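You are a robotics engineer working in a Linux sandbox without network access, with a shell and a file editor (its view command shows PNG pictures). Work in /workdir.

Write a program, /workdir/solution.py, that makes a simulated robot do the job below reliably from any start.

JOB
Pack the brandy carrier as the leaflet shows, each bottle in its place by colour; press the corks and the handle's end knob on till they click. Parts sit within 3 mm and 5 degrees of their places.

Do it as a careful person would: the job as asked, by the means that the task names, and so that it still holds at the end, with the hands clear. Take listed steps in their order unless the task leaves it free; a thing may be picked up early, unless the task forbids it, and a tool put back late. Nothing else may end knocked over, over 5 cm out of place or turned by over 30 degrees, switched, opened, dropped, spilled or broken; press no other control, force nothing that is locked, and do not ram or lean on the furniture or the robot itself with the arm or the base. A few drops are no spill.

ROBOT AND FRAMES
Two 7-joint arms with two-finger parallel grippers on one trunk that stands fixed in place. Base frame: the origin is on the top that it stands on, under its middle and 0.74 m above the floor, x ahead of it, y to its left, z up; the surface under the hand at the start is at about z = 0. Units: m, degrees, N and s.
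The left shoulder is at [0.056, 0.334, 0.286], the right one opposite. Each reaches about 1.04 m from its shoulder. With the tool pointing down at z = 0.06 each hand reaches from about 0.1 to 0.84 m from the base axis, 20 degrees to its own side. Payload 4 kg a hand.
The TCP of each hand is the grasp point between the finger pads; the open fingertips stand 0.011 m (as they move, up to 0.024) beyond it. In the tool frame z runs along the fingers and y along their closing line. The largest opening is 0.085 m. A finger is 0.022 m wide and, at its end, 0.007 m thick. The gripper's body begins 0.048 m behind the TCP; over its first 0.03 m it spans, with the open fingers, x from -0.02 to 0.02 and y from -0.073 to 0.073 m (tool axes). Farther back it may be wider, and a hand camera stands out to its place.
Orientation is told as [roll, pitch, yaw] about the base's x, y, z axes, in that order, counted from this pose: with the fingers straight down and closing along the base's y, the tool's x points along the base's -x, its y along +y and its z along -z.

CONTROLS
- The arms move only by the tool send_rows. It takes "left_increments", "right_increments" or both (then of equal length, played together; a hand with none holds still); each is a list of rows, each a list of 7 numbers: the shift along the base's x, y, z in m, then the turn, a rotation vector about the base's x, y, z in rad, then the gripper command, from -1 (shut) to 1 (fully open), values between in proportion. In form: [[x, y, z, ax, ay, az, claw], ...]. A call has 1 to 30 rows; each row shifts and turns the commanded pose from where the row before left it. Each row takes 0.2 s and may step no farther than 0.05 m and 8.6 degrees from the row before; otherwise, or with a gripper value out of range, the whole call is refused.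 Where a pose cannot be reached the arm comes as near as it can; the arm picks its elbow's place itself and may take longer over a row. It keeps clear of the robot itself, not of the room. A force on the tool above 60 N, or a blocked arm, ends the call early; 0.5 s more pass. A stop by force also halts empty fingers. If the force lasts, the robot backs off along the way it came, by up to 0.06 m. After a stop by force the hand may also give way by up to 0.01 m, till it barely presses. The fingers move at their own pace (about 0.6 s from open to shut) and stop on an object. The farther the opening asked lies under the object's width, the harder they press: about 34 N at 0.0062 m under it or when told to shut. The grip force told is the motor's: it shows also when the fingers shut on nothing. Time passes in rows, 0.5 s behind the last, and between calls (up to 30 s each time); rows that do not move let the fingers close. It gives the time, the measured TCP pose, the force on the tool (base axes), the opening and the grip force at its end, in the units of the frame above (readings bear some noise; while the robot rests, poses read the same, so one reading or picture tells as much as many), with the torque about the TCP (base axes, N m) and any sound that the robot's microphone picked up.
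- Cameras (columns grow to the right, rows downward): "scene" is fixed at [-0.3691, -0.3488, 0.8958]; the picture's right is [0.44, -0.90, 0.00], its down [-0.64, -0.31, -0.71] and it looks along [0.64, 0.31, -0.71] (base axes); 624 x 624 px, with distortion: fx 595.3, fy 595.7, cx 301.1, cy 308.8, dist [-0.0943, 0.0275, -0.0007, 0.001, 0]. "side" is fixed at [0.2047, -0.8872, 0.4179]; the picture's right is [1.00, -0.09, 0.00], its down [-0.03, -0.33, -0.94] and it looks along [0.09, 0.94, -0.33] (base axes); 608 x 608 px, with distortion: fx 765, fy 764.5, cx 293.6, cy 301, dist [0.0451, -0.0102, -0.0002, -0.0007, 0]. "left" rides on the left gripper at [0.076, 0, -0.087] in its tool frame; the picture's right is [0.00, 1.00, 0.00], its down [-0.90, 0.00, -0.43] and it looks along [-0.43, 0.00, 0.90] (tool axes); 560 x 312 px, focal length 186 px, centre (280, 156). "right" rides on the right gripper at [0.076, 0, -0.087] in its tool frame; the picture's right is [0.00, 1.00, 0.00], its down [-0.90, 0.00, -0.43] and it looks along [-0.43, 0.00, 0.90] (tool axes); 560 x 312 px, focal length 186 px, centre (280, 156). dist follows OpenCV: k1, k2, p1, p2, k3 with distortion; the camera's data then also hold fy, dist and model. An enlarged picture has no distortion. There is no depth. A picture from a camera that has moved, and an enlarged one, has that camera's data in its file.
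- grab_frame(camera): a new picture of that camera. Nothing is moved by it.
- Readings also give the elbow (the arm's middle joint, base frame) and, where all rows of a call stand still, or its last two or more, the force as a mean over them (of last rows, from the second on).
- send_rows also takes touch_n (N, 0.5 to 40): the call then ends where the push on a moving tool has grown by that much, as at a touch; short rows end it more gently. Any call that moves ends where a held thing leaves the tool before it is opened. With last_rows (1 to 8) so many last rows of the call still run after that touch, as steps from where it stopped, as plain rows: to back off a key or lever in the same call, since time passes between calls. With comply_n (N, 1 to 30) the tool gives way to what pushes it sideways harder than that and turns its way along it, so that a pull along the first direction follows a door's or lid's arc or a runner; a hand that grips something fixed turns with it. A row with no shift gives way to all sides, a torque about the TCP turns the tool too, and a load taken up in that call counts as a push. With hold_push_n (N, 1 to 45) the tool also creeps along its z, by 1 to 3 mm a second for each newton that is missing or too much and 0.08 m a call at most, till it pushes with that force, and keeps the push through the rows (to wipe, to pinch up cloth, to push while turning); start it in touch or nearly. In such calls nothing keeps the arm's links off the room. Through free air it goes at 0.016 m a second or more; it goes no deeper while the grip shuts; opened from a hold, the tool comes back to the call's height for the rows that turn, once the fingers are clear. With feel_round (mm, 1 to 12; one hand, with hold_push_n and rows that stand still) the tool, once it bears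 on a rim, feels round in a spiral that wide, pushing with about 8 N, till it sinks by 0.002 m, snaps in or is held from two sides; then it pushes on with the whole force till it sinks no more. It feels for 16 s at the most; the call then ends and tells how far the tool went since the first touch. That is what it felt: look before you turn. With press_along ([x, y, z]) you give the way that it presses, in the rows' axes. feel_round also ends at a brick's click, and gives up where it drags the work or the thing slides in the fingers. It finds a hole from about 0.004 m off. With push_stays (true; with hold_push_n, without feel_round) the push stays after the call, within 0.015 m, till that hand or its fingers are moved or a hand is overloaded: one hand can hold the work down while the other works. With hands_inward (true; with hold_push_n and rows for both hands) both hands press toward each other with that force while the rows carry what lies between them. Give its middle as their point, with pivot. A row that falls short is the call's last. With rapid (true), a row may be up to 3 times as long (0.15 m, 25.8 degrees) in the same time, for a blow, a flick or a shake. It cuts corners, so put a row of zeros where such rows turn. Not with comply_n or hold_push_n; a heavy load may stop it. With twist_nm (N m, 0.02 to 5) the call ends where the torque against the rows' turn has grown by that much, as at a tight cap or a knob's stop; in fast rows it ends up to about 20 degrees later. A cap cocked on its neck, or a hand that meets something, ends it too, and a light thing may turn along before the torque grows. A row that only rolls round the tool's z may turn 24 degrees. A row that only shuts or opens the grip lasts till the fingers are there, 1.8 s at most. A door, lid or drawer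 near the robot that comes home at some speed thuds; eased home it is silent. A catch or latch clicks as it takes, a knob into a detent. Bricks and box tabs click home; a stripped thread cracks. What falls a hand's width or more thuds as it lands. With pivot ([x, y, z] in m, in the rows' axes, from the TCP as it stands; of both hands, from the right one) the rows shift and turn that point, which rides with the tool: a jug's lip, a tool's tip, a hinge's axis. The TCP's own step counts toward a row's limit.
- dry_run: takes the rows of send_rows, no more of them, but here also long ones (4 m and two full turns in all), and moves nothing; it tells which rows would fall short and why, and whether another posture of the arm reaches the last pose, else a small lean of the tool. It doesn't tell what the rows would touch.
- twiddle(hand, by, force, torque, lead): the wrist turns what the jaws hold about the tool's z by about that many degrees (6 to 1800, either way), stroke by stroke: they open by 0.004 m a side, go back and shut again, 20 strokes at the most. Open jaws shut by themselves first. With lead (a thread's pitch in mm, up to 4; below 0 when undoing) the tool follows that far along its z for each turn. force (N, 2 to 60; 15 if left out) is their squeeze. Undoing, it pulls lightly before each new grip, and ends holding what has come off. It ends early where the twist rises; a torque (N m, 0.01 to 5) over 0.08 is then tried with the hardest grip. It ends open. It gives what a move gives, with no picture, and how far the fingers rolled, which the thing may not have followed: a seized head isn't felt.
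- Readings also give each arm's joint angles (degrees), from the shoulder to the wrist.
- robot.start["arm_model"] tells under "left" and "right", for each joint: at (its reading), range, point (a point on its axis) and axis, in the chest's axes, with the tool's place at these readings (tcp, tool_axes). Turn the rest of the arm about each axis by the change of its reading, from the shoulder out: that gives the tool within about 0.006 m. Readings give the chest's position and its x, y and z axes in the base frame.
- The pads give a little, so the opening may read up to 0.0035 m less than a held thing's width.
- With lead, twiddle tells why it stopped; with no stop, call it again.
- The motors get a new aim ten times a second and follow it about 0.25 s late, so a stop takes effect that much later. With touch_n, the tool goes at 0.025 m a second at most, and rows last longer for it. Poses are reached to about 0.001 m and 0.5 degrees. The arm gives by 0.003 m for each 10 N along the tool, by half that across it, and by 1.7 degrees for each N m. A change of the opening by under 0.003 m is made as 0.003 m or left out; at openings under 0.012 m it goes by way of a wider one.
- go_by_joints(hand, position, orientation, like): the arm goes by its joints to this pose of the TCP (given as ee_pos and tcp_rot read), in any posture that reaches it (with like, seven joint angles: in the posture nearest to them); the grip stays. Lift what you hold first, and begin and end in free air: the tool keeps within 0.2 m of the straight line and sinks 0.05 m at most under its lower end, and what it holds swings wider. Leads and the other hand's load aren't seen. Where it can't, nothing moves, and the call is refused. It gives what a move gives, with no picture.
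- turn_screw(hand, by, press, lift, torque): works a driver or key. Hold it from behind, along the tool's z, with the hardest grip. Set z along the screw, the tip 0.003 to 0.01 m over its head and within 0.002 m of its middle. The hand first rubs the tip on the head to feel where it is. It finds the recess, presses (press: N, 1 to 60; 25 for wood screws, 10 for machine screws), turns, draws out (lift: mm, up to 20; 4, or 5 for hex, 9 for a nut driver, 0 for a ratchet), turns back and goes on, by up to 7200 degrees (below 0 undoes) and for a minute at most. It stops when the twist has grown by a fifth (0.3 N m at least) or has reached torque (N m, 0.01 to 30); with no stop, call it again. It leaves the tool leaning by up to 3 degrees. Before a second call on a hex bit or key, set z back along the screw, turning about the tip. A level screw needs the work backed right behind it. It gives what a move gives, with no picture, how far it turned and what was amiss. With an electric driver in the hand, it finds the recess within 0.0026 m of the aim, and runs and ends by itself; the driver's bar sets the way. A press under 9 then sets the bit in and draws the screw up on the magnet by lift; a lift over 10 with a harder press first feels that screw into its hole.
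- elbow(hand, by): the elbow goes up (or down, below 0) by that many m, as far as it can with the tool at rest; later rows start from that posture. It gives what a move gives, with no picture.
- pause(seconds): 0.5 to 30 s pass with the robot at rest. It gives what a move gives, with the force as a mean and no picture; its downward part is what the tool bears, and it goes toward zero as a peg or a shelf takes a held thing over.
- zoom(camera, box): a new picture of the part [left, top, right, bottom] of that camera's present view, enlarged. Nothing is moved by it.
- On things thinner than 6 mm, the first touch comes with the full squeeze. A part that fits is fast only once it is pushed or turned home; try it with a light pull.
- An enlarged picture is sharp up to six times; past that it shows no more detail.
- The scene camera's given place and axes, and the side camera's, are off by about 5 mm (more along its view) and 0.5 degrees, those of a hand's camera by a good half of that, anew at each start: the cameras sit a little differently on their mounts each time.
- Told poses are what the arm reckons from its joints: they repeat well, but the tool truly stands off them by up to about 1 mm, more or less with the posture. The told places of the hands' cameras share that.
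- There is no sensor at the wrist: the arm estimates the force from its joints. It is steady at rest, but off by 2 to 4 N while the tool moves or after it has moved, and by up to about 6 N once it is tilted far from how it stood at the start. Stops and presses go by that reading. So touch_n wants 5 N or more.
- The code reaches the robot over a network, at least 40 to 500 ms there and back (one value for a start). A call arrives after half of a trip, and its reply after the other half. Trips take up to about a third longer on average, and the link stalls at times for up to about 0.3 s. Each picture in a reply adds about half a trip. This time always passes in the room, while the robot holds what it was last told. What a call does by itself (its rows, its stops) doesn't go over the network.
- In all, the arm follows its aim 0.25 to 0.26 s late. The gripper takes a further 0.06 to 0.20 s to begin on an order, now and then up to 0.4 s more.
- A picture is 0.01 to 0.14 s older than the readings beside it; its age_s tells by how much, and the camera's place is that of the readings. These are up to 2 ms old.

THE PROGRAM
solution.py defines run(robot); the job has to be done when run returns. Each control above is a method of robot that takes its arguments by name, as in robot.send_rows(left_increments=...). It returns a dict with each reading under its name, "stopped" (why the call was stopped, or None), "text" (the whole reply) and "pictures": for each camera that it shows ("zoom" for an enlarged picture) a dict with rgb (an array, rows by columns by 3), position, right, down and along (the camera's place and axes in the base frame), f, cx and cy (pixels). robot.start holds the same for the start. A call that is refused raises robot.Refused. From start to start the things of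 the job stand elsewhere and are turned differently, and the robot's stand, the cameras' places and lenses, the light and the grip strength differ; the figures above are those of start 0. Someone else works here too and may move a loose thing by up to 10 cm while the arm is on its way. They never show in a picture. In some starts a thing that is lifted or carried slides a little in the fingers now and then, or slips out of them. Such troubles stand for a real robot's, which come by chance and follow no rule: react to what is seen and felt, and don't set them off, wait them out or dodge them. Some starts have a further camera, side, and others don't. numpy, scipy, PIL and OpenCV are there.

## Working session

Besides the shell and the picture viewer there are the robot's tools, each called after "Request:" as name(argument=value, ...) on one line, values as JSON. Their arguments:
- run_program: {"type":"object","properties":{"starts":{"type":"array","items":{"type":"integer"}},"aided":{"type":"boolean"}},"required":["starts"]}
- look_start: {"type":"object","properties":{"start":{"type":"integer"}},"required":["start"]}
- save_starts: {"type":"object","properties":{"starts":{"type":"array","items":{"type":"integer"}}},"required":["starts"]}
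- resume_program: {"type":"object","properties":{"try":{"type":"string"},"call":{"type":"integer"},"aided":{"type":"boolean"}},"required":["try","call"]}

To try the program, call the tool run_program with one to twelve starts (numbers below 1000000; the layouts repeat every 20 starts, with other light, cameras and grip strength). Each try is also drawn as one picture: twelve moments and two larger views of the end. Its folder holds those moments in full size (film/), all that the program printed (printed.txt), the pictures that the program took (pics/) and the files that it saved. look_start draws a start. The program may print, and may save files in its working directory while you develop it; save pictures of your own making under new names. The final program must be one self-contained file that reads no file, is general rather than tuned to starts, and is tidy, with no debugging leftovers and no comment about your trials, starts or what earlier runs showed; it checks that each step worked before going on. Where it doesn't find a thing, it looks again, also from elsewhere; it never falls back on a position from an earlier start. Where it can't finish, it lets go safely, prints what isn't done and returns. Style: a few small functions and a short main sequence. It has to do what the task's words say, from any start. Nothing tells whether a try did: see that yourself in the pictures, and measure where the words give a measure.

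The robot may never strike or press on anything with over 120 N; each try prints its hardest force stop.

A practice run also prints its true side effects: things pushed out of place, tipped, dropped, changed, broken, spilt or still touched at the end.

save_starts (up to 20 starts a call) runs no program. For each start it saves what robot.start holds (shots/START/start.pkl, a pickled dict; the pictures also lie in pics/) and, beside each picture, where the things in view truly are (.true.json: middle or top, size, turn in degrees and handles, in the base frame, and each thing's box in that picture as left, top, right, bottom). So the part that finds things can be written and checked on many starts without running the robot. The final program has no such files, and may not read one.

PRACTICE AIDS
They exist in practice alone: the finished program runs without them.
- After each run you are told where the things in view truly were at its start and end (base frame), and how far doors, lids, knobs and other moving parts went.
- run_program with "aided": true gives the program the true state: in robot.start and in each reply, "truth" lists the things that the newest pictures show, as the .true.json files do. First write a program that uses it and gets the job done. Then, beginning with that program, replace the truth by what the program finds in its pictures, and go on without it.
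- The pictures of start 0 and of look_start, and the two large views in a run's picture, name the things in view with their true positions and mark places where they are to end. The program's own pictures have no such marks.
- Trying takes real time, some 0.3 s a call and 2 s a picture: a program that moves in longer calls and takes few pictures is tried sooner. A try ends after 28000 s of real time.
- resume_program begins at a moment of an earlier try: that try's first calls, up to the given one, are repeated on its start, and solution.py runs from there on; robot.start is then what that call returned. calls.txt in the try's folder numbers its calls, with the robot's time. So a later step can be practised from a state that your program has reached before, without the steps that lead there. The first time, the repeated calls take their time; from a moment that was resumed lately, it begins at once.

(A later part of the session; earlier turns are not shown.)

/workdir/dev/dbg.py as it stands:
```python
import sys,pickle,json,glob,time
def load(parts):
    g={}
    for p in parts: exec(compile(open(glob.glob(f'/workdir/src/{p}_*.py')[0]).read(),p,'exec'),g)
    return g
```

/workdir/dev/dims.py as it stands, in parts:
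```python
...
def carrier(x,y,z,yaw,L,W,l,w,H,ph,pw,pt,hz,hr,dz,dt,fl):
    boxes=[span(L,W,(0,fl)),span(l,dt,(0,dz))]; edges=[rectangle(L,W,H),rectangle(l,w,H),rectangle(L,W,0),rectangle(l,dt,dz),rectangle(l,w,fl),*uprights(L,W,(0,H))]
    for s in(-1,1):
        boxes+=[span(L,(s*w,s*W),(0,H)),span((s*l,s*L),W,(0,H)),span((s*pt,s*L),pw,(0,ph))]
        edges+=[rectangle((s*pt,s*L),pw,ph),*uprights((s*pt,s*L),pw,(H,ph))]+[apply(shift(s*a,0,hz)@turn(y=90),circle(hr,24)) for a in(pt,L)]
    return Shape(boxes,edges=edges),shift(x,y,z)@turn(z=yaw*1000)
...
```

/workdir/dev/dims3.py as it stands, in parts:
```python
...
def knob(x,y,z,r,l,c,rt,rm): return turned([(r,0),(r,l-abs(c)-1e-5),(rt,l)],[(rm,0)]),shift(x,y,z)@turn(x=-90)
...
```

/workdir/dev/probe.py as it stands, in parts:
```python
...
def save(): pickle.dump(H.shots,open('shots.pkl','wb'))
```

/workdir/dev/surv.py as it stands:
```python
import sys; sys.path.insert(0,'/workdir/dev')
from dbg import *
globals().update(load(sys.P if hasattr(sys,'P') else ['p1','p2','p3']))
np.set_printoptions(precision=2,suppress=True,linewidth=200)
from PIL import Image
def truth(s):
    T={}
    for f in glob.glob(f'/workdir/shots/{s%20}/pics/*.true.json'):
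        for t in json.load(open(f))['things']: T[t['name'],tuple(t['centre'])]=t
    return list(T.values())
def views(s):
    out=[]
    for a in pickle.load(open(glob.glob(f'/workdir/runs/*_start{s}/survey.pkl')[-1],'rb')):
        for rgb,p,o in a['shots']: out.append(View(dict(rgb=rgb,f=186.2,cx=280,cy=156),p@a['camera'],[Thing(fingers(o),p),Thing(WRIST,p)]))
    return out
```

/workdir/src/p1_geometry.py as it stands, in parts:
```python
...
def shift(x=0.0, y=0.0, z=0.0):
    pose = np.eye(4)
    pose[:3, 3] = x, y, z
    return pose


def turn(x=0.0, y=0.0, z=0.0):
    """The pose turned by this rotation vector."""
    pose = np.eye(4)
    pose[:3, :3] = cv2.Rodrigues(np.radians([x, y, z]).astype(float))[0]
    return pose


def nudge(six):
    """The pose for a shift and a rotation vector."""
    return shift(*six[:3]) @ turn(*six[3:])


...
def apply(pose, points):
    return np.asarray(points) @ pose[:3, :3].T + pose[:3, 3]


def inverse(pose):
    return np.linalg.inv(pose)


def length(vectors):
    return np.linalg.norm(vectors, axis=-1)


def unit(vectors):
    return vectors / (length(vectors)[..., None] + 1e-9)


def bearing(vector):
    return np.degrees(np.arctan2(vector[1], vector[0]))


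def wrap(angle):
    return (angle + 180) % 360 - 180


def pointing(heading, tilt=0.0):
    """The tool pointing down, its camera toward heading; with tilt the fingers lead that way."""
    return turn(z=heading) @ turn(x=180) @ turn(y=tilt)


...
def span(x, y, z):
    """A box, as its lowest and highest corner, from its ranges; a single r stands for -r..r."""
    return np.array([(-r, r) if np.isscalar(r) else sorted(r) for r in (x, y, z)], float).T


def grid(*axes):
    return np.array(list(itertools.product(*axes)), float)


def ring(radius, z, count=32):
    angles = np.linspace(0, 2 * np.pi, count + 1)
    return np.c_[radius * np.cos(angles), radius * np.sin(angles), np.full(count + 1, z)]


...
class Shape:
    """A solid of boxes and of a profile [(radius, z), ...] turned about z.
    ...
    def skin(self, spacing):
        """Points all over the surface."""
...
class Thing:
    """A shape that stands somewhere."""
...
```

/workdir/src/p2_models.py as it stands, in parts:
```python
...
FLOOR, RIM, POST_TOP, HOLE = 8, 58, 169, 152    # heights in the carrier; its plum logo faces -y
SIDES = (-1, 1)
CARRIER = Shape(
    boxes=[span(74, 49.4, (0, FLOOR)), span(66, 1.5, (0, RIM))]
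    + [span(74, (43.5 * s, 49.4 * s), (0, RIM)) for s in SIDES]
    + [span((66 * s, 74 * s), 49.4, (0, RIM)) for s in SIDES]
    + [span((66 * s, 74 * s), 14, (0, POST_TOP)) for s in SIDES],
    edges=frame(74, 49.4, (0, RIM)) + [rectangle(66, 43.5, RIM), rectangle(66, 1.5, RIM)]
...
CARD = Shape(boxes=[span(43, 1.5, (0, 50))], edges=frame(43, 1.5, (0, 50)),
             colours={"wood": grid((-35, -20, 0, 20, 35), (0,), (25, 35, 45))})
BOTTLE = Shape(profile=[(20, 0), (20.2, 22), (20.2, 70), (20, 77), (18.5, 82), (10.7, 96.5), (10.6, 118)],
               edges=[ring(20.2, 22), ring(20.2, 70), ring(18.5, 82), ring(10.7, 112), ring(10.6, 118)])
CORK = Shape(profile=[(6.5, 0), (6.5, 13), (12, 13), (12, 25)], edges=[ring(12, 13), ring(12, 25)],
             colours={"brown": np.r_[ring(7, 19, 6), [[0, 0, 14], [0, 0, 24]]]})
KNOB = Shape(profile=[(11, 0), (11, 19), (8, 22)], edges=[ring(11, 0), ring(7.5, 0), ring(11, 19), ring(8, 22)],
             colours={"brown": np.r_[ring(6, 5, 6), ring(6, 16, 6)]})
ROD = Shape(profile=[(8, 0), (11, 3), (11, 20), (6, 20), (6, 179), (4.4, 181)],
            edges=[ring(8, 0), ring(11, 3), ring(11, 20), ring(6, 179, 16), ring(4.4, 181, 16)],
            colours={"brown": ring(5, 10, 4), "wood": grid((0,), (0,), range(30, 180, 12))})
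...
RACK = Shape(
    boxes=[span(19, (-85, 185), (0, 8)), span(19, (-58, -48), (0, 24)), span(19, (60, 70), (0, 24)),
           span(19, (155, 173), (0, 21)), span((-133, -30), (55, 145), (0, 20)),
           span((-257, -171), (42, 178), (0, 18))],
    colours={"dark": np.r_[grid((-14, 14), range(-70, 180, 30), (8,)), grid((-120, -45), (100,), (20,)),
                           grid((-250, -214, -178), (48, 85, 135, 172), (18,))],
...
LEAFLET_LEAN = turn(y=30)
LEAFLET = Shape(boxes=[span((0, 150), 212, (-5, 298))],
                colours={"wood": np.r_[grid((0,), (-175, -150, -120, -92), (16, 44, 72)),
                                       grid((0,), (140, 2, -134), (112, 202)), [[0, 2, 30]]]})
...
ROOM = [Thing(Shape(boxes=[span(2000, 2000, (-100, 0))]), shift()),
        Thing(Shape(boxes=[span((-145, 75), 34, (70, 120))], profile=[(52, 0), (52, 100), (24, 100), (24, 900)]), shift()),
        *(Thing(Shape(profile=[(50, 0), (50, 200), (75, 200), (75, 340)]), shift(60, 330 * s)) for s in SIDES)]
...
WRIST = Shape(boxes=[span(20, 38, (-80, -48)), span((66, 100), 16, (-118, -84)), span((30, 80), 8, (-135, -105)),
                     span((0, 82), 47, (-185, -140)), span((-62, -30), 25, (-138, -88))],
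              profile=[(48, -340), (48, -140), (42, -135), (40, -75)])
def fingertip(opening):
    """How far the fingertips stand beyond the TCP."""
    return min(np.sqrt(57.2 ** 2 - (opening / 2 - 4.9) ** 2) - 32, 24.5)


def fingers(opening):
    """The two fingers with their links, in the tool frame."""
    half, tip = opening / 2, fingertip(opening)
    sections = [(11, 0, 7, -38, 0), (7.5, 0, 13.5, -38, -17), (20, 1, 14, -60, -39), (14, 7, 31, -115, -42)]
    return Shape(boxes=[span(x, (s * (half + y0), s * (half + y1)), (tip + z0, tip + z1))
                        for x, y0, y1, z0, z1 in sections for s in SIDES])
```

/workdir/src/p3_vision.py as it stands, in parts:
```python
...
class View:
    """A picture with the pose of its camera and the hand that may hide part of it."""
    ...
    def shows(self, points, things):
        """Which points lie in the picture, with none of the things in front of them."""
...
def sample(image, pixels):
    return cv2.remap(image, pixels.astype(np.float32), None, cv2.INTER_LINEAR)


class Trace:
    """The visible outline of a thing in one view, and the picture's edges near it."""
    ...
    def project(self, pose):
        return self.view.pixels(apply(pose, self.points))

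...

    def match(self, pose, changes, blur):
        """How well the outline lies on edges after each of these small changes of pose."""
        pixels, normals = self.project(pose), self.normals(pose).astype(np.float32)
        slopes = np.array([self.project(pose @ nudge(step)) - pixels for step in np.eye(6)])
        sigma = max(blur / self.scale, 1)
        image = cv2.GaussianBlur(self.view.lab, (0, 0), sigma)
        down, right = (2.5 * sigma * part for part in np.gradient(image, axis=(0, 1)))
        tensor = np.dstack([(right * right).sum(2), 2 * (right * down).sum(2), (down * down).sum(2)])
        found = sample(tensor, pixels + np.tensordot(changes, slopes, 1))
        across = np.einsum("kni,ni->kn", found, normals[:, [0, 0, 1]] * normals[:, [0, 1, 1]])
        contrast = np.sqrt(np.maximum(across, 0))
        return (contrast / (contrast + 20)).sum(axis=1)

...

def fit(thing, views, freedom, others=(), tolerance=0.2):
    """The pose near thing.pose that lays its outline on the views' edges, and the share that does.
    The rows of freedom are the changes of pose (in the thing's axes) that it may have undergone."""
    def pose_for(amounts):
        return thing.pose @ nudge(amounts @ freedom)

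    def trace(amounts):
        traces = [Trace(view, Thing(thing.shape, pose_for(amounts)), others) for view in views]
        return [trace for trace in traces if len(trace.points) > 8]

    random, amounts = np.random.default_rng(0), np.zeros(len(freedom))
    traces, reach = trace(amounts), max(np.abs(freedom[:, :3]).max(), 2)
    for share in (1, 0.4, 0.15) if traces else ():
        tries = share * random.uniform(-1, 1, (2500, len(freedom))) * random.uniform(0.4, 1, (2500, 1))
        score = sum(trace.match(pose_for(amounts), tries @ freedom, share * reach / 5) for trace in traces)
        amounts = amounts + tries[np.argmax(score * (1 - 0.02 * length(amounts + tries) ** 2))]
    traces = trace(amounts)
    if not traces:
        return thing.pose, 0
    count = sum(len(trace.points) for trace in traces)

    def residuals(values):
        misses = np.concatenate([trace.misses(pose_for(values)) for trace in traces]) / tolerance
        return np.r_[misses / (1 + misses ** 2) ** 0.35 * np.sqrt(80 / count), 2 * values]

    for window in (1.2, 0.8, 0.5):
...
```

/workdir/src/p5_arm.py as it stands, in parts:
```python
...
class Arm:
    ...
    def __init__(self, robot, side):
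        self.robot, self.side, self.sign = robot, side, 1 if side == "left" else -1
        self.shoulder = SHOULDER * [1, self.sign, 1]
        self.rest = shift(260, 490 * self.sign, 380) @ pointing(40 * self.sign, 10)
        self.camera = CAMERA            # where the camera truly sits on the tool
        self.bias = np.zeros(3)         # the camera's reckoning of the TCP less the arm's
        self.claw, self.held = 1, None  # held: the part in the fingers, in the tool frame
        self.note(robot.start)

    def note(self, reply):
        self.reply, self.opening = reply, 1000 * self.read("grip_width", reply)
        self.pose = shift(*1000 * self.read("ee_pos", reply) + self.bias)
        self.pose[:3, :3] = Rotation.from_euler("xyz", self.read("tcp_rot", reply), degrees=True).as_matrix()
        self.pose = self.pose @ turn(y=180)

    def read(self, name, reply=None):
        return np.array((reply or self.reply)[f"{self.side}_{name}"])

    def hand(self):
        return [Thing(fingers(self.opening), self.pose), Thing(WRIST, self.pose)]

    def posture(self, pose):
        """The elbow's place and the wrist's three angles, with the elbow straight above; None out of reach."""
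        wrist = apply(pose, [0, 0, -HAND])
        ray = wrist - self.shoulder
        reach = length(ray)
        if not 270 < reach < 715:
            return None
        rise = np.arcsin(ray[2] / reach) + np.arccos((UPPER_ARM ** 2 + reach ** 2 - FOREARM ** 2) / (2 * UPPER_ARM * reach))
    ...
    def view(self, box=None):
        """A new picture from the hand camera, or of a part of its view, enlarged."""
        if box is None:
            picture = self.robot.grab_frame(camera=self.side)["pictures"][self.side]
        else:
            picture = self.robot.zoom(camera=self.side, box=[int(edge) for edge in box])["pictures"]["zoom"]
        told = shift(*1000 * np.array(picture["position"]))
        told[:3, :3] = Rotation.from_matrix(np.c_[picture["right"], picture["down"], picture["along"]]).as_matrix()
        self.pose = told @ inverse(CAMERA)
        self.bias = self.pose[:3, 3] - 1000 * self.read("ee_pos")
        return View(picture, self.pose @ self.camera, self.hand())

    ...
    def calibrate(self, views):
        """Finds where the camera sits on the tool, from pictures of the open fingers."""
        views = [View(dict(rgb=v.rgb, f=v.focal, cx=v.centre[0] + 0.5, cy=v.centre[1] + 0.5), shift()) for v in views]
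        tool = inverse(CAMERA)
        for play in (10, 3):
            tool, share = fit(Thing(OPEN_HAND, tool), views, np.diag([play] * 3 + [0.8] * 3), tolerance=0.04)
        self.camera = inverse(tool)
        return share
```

View /workdir/tmp/m.png

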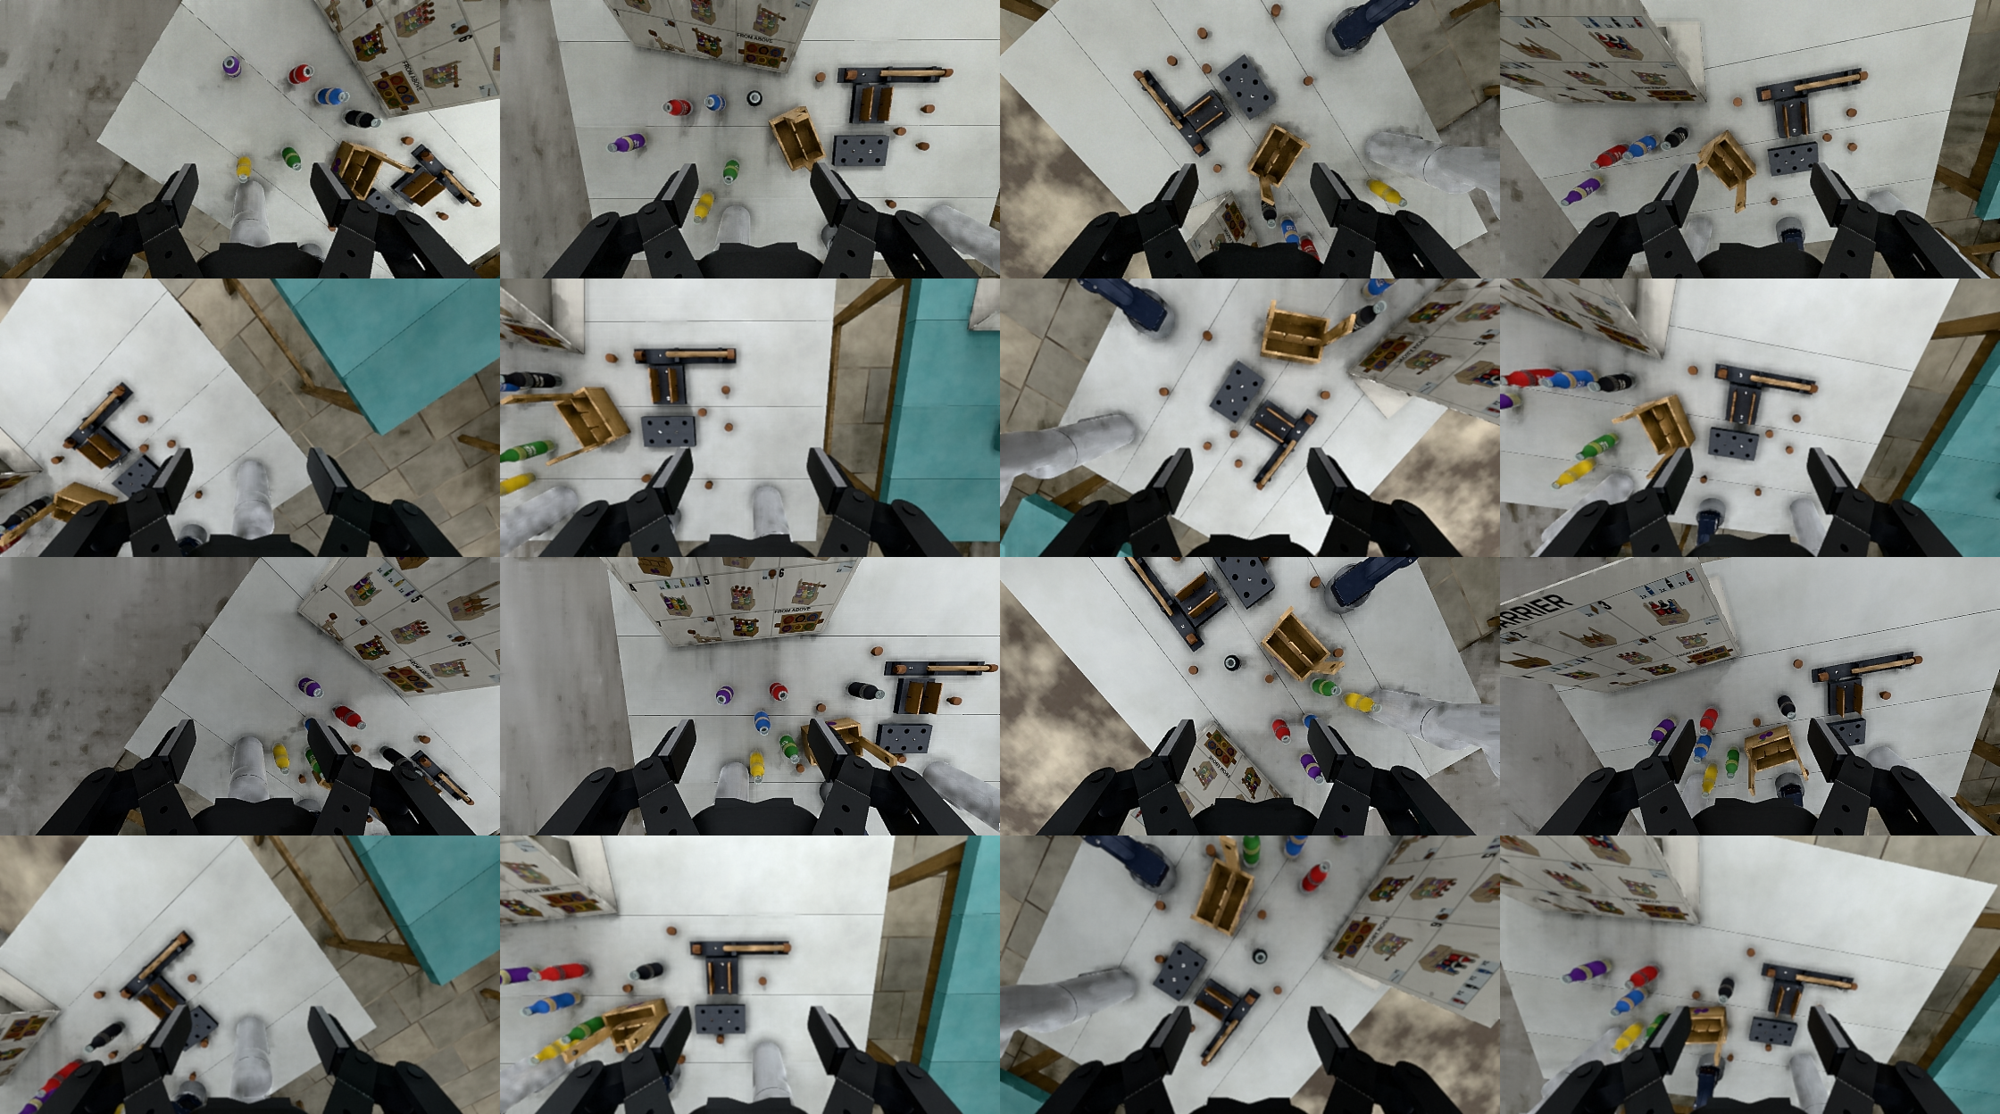

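```bash
cd /workdir && cat > src/p4_survey.py <<'EOF'


# ---------------------------------------------------------------- finding things by colour

CELL, CORNER, CELLS = 4, (-80, -600), (215, 335)    # the searched part of the table, as a raster


def colour_masks(rgb):
    """Which pixels have which colour, with the table taken as white."""
    rgb = rgb.astype(np.float32)
    bright, spread = rgb.max(axis=2), np.ptp(rgb, axis=2)
    pale = (spread < 0.2 * bright) & (bright >= np.median(bright))
    white = np.median(rgb[pale], axis=0) if pale.any() else np.float32(190)
    hue, saturation, value = cv2.split(cv2.cvtColor(rgb / white, cv2.COLOR_RGB2HSV))

    def hues(low, high, least_saturation=0.33, least_value=0.1):
        return ((hue - low) % 360 < high - low) & (saturation > least_saturation) & (value > least_value)

    grey = (saturation < 0.35) | (np.abs(hue - 225) < 40)
    return {"red": hues(-20, 12), "brown": hues(14, 29.5), "wood": hues(28.5, 42), "yellow": hues(43, 60, 0.55, 0.4),
            "green": hues(90, 150), "blue": hues(200, 230, 0.55, 0.35), "purple": hues(250, 300),
            "dark": grey & (value < 0.58), "black": value < 0.25}


class Survey:
    """Views of the table from several sides, in which things are found one after the other."""

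    def __init__(self, views):
        self.views, self.masks = views, [colour_masks(view.rgb) for view in views]
        self.open = [np.ones(view.rgb.shape[:2], np.float32) for view in views]
        for view, pixels in zip(views, self.open):
            for thing in view.hand:
                self.paint_out(thing, view, pixels)

    @staticmethod
    def paint_out(thing, view, pixels):
        shape = thing.shape
        for piece in [Shape(boxes=[box]) for box in shape.boxes] + [Shape(profile=cone) for cone in shape.cones]:
            points = apply(thing.pose, piece.skin(15))
            points = points[apply(inverse(view.pose), points)[:, 2] > 20]
            if len(points):
                hull = cv2.convexHull(view.pixels(points).round().astype(np.int32))
                cv2.fillConvexPoly(pixels, hull, 0)
                cv2.polylines(pixels, [hull], True, 0, 2)

    def set_aside(self, thing):
        """Leaves the thing's pixels out of later searches."""
        for view, pixels in zip(self.views, self.open):
            self.paint_out(thing, view, pixels)

    def layer(self, colour, z):
        """For each cell at this height, about the share of the views that see the colour there."""
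        sums = np.zeros((*CELLS[::-1], 2), np.float32)
        for view, masks, pixels in zip(self.views, self.masks, self.open):
            lens = np.array([[view.focal, 0, view.centre[0]], [0, view.focal, view.centre[1]], [0, 0, 1]])
            plane = np.array([[CELL, 0, CORNER[0]], [0, CELL, CORNER[1]], [0, 0, z], [0, 0, 1]])
            sums += cv2.warpPerspective(np.dstack([masks[colour] * pixels, pixels]), lens @ inverse(view.pose)[:3] @ plane,
                                        CELLS, flags=cv2.INTER_LINEAR | cv2.WARP_INVERSE_MAP)
        return sums[..., 0] / (sums[..., 1] + 1)

    def find(self, colours, rests):
        """Where the coloured points fit best, in one of the rests and shifted over the table; and how well."""
        layers, best = {}, (None, -1)
        for rest in rests:
            total = []
            for colour, points in colours.items():
                for x, y, z in np.round(apply(rest, points) / CELL).astype(int):
                    if (colour, z) not in layers:
                        layers[colour, z] = np.pad(self.layer(colour, z * CELL), 100)
                    total.append(layers[colour, z][100 + y:100 + y + CELLS[1], 100 + x:100 + x + CELLS[0]])
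            _, score, _, cell = cv2.minMaxLoc(cv2.GaussianBlur(sum(total) / len(total), (0, 0), 0.7))
            if score > best[1]:
                best = shift(*np.add(CORNER, CELL * np.array(cell))) @ rest, score
        return best
EOF
cat > tmp/a.py <<'EOF'
import sys; sys.path.insert(0,'dev'); sys.P=['p1','p2','p3','p4']
from surv import *
NAMES=dict(red='cherry',blue='fig',purple='plum',yellow='quince',green='sage',black='walnut')
ims=[]
for s in range(10):
    t0=time.time(); V=views(s); V=V[:4]+V[5:]; S=Survey(V); T=truth(s); tr=lambda n:[np.array(t['centre'][:2])*1000 for t in T if n in t['name']]
    for r in ROOM[1:]: S.set_aside(r)
    p,q=S.find(RACK.colours,[shift()]); print(s,'rack',p[:2,3]-tr('rod')[0],round(q,2),end=' '); S.set_aside(Thing(RACK,p))
    for y in (75,125): S.set_aside(Thing(CARD,p@shift(-81,y,4)))
    S.set_aside(Thing(ROD,p@shift(0,-90.5,26)@turn(x=-90))); S.set_aside(Thing(KNOB,p@shift(0,153,26)@turn(x=-90)))
    p,q=S.find(CARRIER.colours,[turn(z=a) for a in range(0,180,4)]); yaw=[t['yaw'] for t in T if 'carrier' in t['name']][0]
    print('carrier',p[:2,3]-tr('carrier')[0],round(wrap(2*(bearing(p[:2,0])-yaw))/2),round(q,2),end=' ')
    p,q=fit(Thing(CARRIER,p),V,np.diag([8,8,1,0,0,8.])[[0,1,2,5]]); print(p[:2,3]-tr('carrier')[0],round(wrap(2*(bearing(p[:2,0])-yaw))/2,1),round(q,2),end=' ')
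    S.set_aside(Thing(CARRIER,p))
    L,q=S.find(LEAFLET.colours,[turn(z=a)@LEAFLET_LEAN for a in range(-60,91,4)]); print('leaf',L[:2,3],round(bearing(L[:2,1])-90),round(q,2)); 
    im=V[1].rgb.copy(); cv2.polylines(im,[V[1].pixels(apply(L,[[0,-210,0],[0,210,0],[0,210,297],[0,-210,297]])).astype(np.int32)],True,(255,0,0)); ims.append(im)
    S.set_aside(Thing(Shape(boxes=[span(1,212,(0,298))]),L))
    print('   ',end='')
    for c,n in NAMES.items():
        p,q=S.find({c:np.r_[ring(13,35,6),ring(13,60,6),ring(9,85,6),[[0,0,100]]]},[shift()]); S.set_aside(Thing(BOTTLE,p)); print(c[0],length(p[:2,3]-tr(n)[0]).round(),round(q,2),end=' ')
    print(' corks',end=' ')
    for k in range(7):
        p,q=S.find(CORK.colours,[shift()]); S.set_aside(Thing(CORK,p)); print(length(p[:2,3]-np.array(tr('cork'))).min().round(),round(q,2),end='|')
    print(round(time.time()-t0,1))
Image.fromarray(np.vstack([np.hstack([i[:200] for i in ims[k:k+3]]) for k in (0,3,6)])).save('tmp/m.png')
EOF
python tmp/a.py
```

```text
0 rack [-1.  4.] 0.69 carrier [-1.  0.] 0 0.76 [-0.96  1.4 ] -0.0 0.42 leaf [448. 452.] -16 0.31
   r 1.0 0.74 b 5.0 0.64 p 4.0 0.57 y 1.0 0.57 g 8.0 0.61 b 3.0 0.67  corks 2.0 0.73|2.0 0.72|4.0 0.72|3.0 0.71|2.0 0.71|2.0 0.68|323.0 0.04|2.5
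1 rack [-1.  2.] 0.74 carrier [ 2. -1.] 3 0.8 [-0.12 -1.18] 0.4 0.5 leaf [600. 316.] 0 0.41
   r 2.0 0.72 b 5.0 0.58 p 5.0 0.59 y 5.0 0.68 g 3.0 0.51 b 6.0 0.61  corks 2.0 0.74|1.0 0.73|3.0 0.72|2.0 0.71|1.0 0.69|3.0 0.67|463.0 0.0|2.1
2 rack [-1.  2.] 0.73 carrier [-3.  1.] -4 0.82 [-0.61 -0.62] -0.5 0.56 leaf [548. 300.] -16 0.39
   r 1.0 0.76 b 6.0 0.61 p 10.0 0.62 y 2.0 0.64 g 4.0 0.57 b 8.0 0.68  corks 2.0 0.73|3.0 0.73|4.0 0.7|1.0 0.69|4.0 0.68|1.0 0.66|321.0 0.01|2.0
3 rack [-1.  2.] 0.71 carrier [-1.  1.] -1 0.81 [ 0.64 -0.19] 0.1 0.46 leaf [548. 388.] -12 0.38
   r 3.0 0.65 b 8.0 0.44 p 9.0 0.5 y 1.0 0.73 g 1.0 0.53 b 4.0 0.6  corks 2.0 0.73|1.0 0.7|2.0 0.7|2.0 0.69|1.0 0.65|1.0 0.62|273.0 0.01|2.1
4 rack [-1.  4.] 0.73 carrier [1. 3.] 1 0.79 [0.11 0.51] -0.1 0.49 leaf [584. 316.] 0 0.42
   r 3.0 0.78 b 4.0 0.53 p 4.0 0.56 y 4.0 0.7 g 7.0 0.66 b 8.0 0.69  corks 1.0 0.78|3.0 0.73|2.0 0.73|1.0 0.72|1.0 0.71|2.0 0.71|379.0 0.03|2.1
5 rack [-3.  4.] 0.72 carrier [0. 5.] -2 0.74 [0.66 1.84] 0.1 0.41 leaf [476. 348.] 0 0.38
   r 5.0 0.73 b 5.0 0.58 p 1.0 0.48 y 4.0 0.66 g 8.0 0.61 b 3.0 0.59  corks 2.0 0.71|3.0 0.7|2.0 0.68|3.0 0.66|1.0 0.66|4.0 0.65|283.0 0.01|2.1
6 rack [-1.  4.] 0.75 carrier [1. 2.] 3 0.74 [0.05 0.57] 0.3 0.43 leaf [480. 288.] 4 0.39
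   r 6.0 0.79 b 7.0 0.62 p 7.0 0.62 y 5.0 0.68 g 4.0 0.67 b 2.0 0.56  corks 1.0 0.74|1.0 0.72|1.0 0.68|1.0 0.67|3.0 0.65|4.0 0.62|129.0 0.0|2.2
7 rack [-1.  4.] 0.73 carrier [1. 1.] -1 0.83 [ 0.64 -0.5 ] -0.4 0.5 leaf [588. 228.] -4 0.35
   r 2.0 0.75 b 2.0 0.5 p 6.0 0.56 y 2.0 0.65 g 7.0 0.63 b 5.0 0.6  corks 1.0 0.72|2.0 0.72|1.0 0.71|1.0 0.69|1.0 0.67|2.0 0.65|117.0 0.05|2.1
8 rack [-1.  4.] 0.7 carrier [2. 0.] 0 0.79 [ 0.1  -0.79] 0.9 0.36 leaf [452. 296.] 0 0.45
   r 7.0 0.73 b 5.0 0.52 p 9.0 0.57 y 2.0 0.63 g 8.0 0.61 b 7.0 0.64  corks 2.0 0.7|2.0 0.7|1.0 0.66|3.0 0.66|1.0 0.65|1.0 0.58|200.0 0.04|2.2
9 rack [-1.  0.] 0.69 carrier [1. 0.] 1 0.8 [0.66 1.25] -0.1 0.57 leaf [564. 232.] 8 0.38
   r 4.0 0.76 b 8.0 0.49 p 5.0 0.6 y 2.0 0.78 g 4.0 0.59 b 2.0 0.57  corks 3.0 0.71|1.0 0.71|3.0 0.71|1.0 0.69|1.0 0.68|1.0 0.65|385.0 0.02|2.2
```

View /workdir/tmp/m.png

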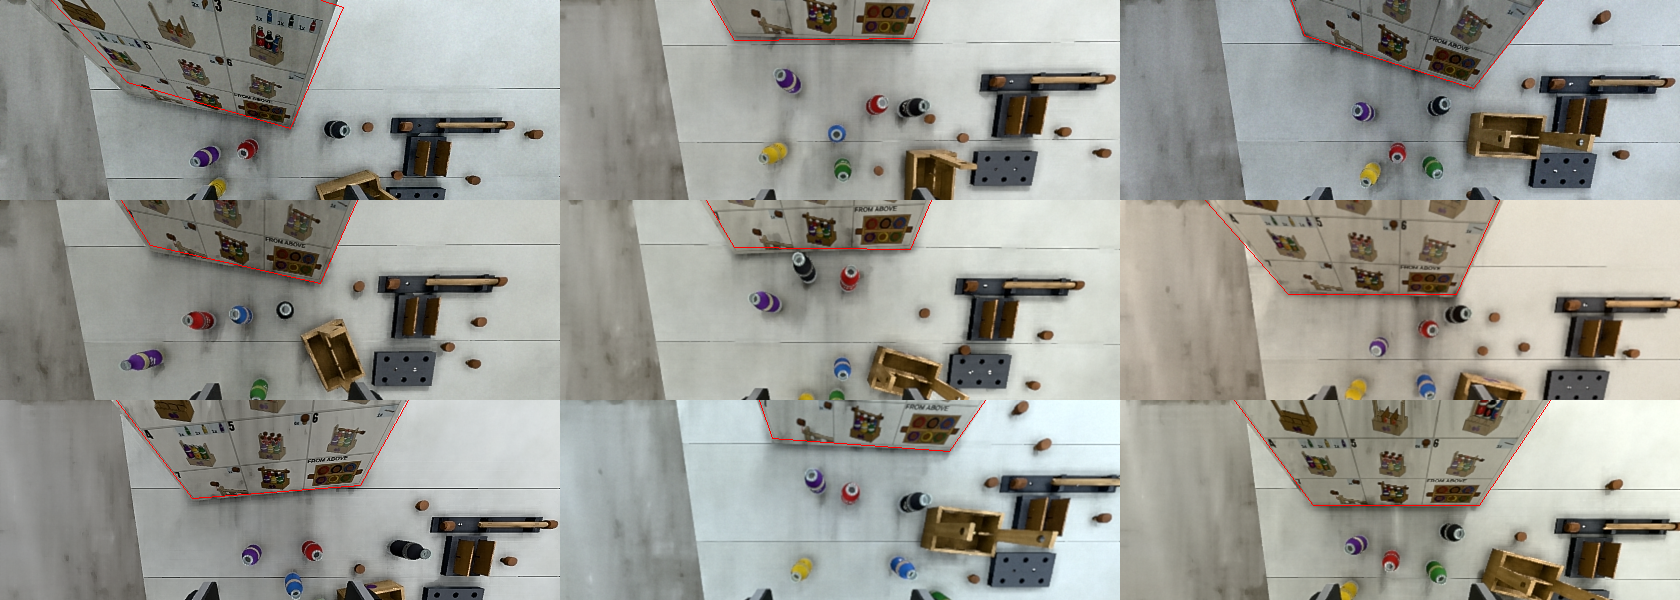

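```bash
cd /workdir
python - <<'EOF'
s=open('src/p3_vision.py').read()
a=s.index('    def match('); b=s.index('        sigma = max(')
s=s[:a]+'''    def match(self, pose_for, amounts, changes, blur):
        """How well the outline lies on edges after each of these small changes of the amounts."""
        pixels, normals = self.project(pose_for(amounts)), self.normals(pose_for(amounts)).astype(np.float32)
        slopes = np.array([self.project(pose_for(amounts + step)) - pixels for step in 0.1 * np.eye(6)]) / 0.1
'''+s[b:]
a=s.index('def fit('); b=s.index('    traces = trace(amounts)\n    if not')
s=s[:a]+'''def fit(thing, views, play, pivot=None, others=(), tolerance=0.2):
    """The pose that lays the thing's outline on the views' edges, and the share of it that then does.
    It may have shifted along and turned about the pivot's axes (or its own) by the six amounts of play."""
    pivot = thing.pose if pivot is None else pivot
    local = inverse(pivot) @ thing.pose

    def pose_for(amounts):
        return pivot @ nudge(amounts * play) @ local

    def trace(amounts):
        traces = [Trace(view, Thing(thing.shape, pose_for(amounts)), others) for view in views]
        return [trace for trace in traces if len(trace.points) > 8]

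    random, amounts = np.random.default_rng(0), np.zeros(6)
    traces = trace(amounts)
    for share in (1, 0.4, 0.15) if traces else ():
        tries = share * random.uniform(-1, 1, (2500, 6)) * random.uniform(0.4, 1, (2500, 1)) * np.sign(play)
        score = sum(trace.match(pose_for, amounts, tries, share * max(play[:3]) / 5) for trace in traces)
        amounts = amounts + tries[np.argmax(score * (1 - 0.02 * length(amounts + tries) ** 2))]
'''+s[b:]
open('src/p3_vision.py','w').write(s)
s=open('src/p5_arm.py').read()
s=s.replace("np.diag([play] * 3 + [0.8] * 3)","[play] * 3 + [1.2] * 3")
s=s.replace('''        return [Thing(fingers(self.opening), self.pose), Thing(WRIST, self.pose)]
''','''        return [Thing(fingers(self.opening), self.pose), Thing(WRIST, self.pose)]

    def load(self):
        """The part in the fingers, placed where the hand now is."""
        if self.part is None:
            return []
        self.part.pose = self.pose @ self.grasp
        return [self.part]
''')
s=s.replace('''        self.claw, self.held = 1, None  # held: the part in the fingers, in the tool frame
''','''        self.claw = 1
        self.part, self.grasp = None, None    # the part in the fingers, and its pose in the tool frame
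''')
s=s.replace('''        self.pose = self.pose @ turn(y=180)
''','''        self.pose = self.pose @ turn(y=180)
        self.load()
''')
s=s.replace('''        return View(picture, self.pose @ self.camera, self.hand())''','''        self.load()
        return View(picture, self.pose @ self.camera, self.hand())''')
open('src/p5_arm.py','w').write(s)
s=open('src/p2_models.py').read()
s=s.replace("LEAFLET = Shape(boxes=[span((0, 150), 212, (-5, 298))],","LEAFLET = Shape(boxes=[span((-6, 10), 215, (-5, 302)), span((0, 110), 180, (0, 200))],")
s=s.replace('''ring(10.7, 112), ring(10.6, 118)])''','''ring(10.7, 112), ring(10.6, 118)],
               colours={"label": np.r_[ring(16, 30, 8), ring(16, 60, 8), ring(12, 85, 8), [[0, 0, 100]]]})''')
s+='''

def hand_points(opening):
    """Points all over the hand, with the room that each wants round it."""
    near, far = fingers(opening).skin(6), WRIST.skin(16)
    return np.r_[near, far], np.r_[np.where(near[:, 2] < -45, 2, 0), np.full(len(far), 5)]


# ---------------------------------------------------------------- how each kind of part is handled

LYING = turn(x=-90)     # rod and knob lie with their axis along y
HALF_TURNS = [shift(), turn(z=180)]
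ANY_TURN = [turn(z=angle) for angle in range(0, 360, 15)]


class Kind:
    """width: of the part between the fingers; holds: (drawback, pose of the fingertips on the part);
    spins: turns that leave the part the same; stops: its poses, from its seat, where it is aimed on the way in;
    force: what it takes to press it home."""

    def __init__(self, shape, width, holds, spins, stops, force=0):
        self.shape, self.width, self.spins, self.stops, self.force = shape, width, spins, stops, force
        self.holds = sorted(((cost, tips @ shift(z=-fingertip(width))) for cost, tips in holds), key=lambda h: h[0])


KINDS = {
    "carrier": Kind(CARRIER, 8, [(0, shift(70 * s, 0, 142) @ pointing(90 * t)) for s in SIDES for t in SIDES],
                    [shift()], [shift(z=12)]),
    "card": Kind(CARD, 3, [(abs(tilt) / 60 + abs(x) / 60, shift(x, 0, 40) @ pointing(0, tilt) @ shift(z=8))
                           for x in (-27, -20, 20, 27) for tilt in (-35, -25, -15, 15, 25, 35)],
                 HALF_TURNS, [shift(z=RIM - FLOOR + 6)]),
    "bottle": Kind(BOTTLE, 21.2, [((tilt / 25) ** 2, shift(z=108) @ pointing(0, tilt) @ shift(z=10 - abs(tilt) / 8))
                                  for tilt in range(-40, 41, 10)],
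                   ANY_TURN, [shift(z=RIM - FLOOR + 8)]),
    "cork": Kind(CORK, 24, [((tilt / 25) ** 2, shift(z=19) @ pointing(0, tilt) @ shift(z=7))
                            for tilt in range(-50, 51, 10)],
                 ANY_TURN, [shift(z=22)], force=32),
    "rod": Kind(ROD, 22, [(abs(tilt + 30) / 20, inverse(LYING) @ shift(0, 8.5, -6) @ pointing(-90, tilt))
                          for tilt in (-35, -30, -25)],
                [shift()], [shift(z=-171), shift(z=-31)]),
    "knob": Kind(KNOB, 22, [(0, inverse(LYING) @ shift(0, 13, -3.5) @ pointing(90 * s)) for s in SIDES],
                 [shift()], [shift(z=22)], force=32)}


class Part(Thing):
    """A part of the job, with its seat in the carrier."""

    def __init__(self, name, seat=None):
        self.name, self.kind, self.seat, self.packed = name, KINDS[name.split()[-1]], seat, False
        super().__init__(self.kind.shape, None)
        self.colours = {name.split()[0] if colour == "label" else colour: points
                        for colour, points in self.shape.colours.items()}


def leaflet_steps():
    """The parts in the leaflet's order: cards, back row, front row, corks, rod, knob."""
    cells = [(x, y) for y in (22.5, -22.5) for x in (-45, 0, 45)]
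    colours = "red", "black", "blue", "purple", "yellow", "green"
    return [*(Part("card", shift(22.5 * s, 0, FLOOR) @ turn(z=90)) for s in SIDES),
            *(Part(f"{colour} bottle", shift(*cell, FLOOR)) for colour, cell in zip(colours, cells)),
            *(Part(f"{colour} bottle's cork", shift(*cell, FLOOR + 105)) for colour, cell in zip(colours, cells)),
            Part("rod", shift(94.5, 0, HOLE) @ turn(z=90) @ LYING),
            Part("knob", shift(-74, 0, HOLE) @ turn(z=90) @ LYING)]
'''
open('src/p2_models.py','w').write(s)
EOF
cat > tmp/a.py <<'EOF'
import sys; sys.path.insert(0,'dev'); sys.P=['p1','p2','p3','p4']
from surv import *
for s in range(10):
    V=views(s); T=truth(s); c=[t for t in T if 'carrier' in t['name']][0]; P=shift(c['centre'][0]*1000,c['centre'][1]*1000)@turn(z=c['yaw'])
    oth=[Thing(BOTTLE,shift(t['centre'][0]*1000,t['centre'][1]*1000)) for t in T if 'bottle' in t['name'] and t is not c]+[Thing(CARRIER,P)]
    row=[]
    for side in (-1,1):
        pts=apply(P,grid(np.linspace(-14,14,8),(49.6*side,),np.linspace(16,40,7))); r=[]
        for v in V:
            sh=v.shows(pts,oth+v.hand); cos=unit(v.pose[:3,3]-pts[0])@P[:3,1]*side
            if sh.mean()>0.5: r.append((round(float(cos),2),round(float(sample(colour_masks(v.rgb)['purple'].astype(np.float32),v.pixels(pts[sh])[None]).mean()),2)))
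        row.append(r)
    print(s,c['yaw'],row)
EOF
python tmp/a.py
```

```text
0 -72.0 [[(0.07, 0.0)], [(0.28, 0.0), (0.38, 0.0), (0.03, 0.0), (0.46, 0.0), (0.04, 0.0), (0.02, 0.0), (0.4, 0.0)]]
1 1.0 [[(0.01, 0.0), (0.76, 0.0), (0.52, 0.55), (0.04, 0.0), (0.12, 0.0)], [(0.67, 0.0), (0.32, 0.0)]]
2 -92.0 [[(0.06, 0.0), (0.04, 0.0), (0.01, 0.0), (0.03, 0.0)], [(0.25, 0.0), (0.26, 0.0)]]
3 -155.0 [[(0.53, 0.52), (0.07, 0.0)], [(0.16, 0.0), (0.27, 0.0), (0.71, 0.0), (0.62, 0.0), (0.18, 0.0), (0.44, 0.0)]]
4 75.0 [[(0.06, 0.0), (-0.0, 0.0), (0.44, 0.51), (0.18, 0.0), (0.29, 0.46), (0.01, 0.0), (0.46, 0.56)], [(0.06, 0.0)]]
5 78.0 [[(0.18, 0.0), (0.12, 0.0), (0.52, 0.47), (0.23, 0.0), (0.36, 0.41), (0.12, 0.0), (0.54, 0.56)], []]
6 101.0 [[(0.23, 0.0), (0.38, 0.38), (0.13, 0.0), (0.55, 0.65), (0.18, 0.0), (0.12, 0.0), (0.51, 0.54)], []]
7 85.0 [[(0.22, 0.0), (-0.0, 0.0), (0.24, 0.28)], [(0.11, 0.0), (0.06, 0.0), (0.06, 0.0)]]
8 76.0 [[(0.01, 0.0), (0.37, 0.39), (0.15, 0.0), (0.27, 0.28), (0.43, 0.54)], [(0.08, 0.0)]]
9 -145.0 [[(0.66, 0.62), (0.37, 0.51), (0.09, 0.0), (0.06, 0.0)], [(0.46, 0.0), (0.3, 0.0), (0.08, 0.0)]]
```

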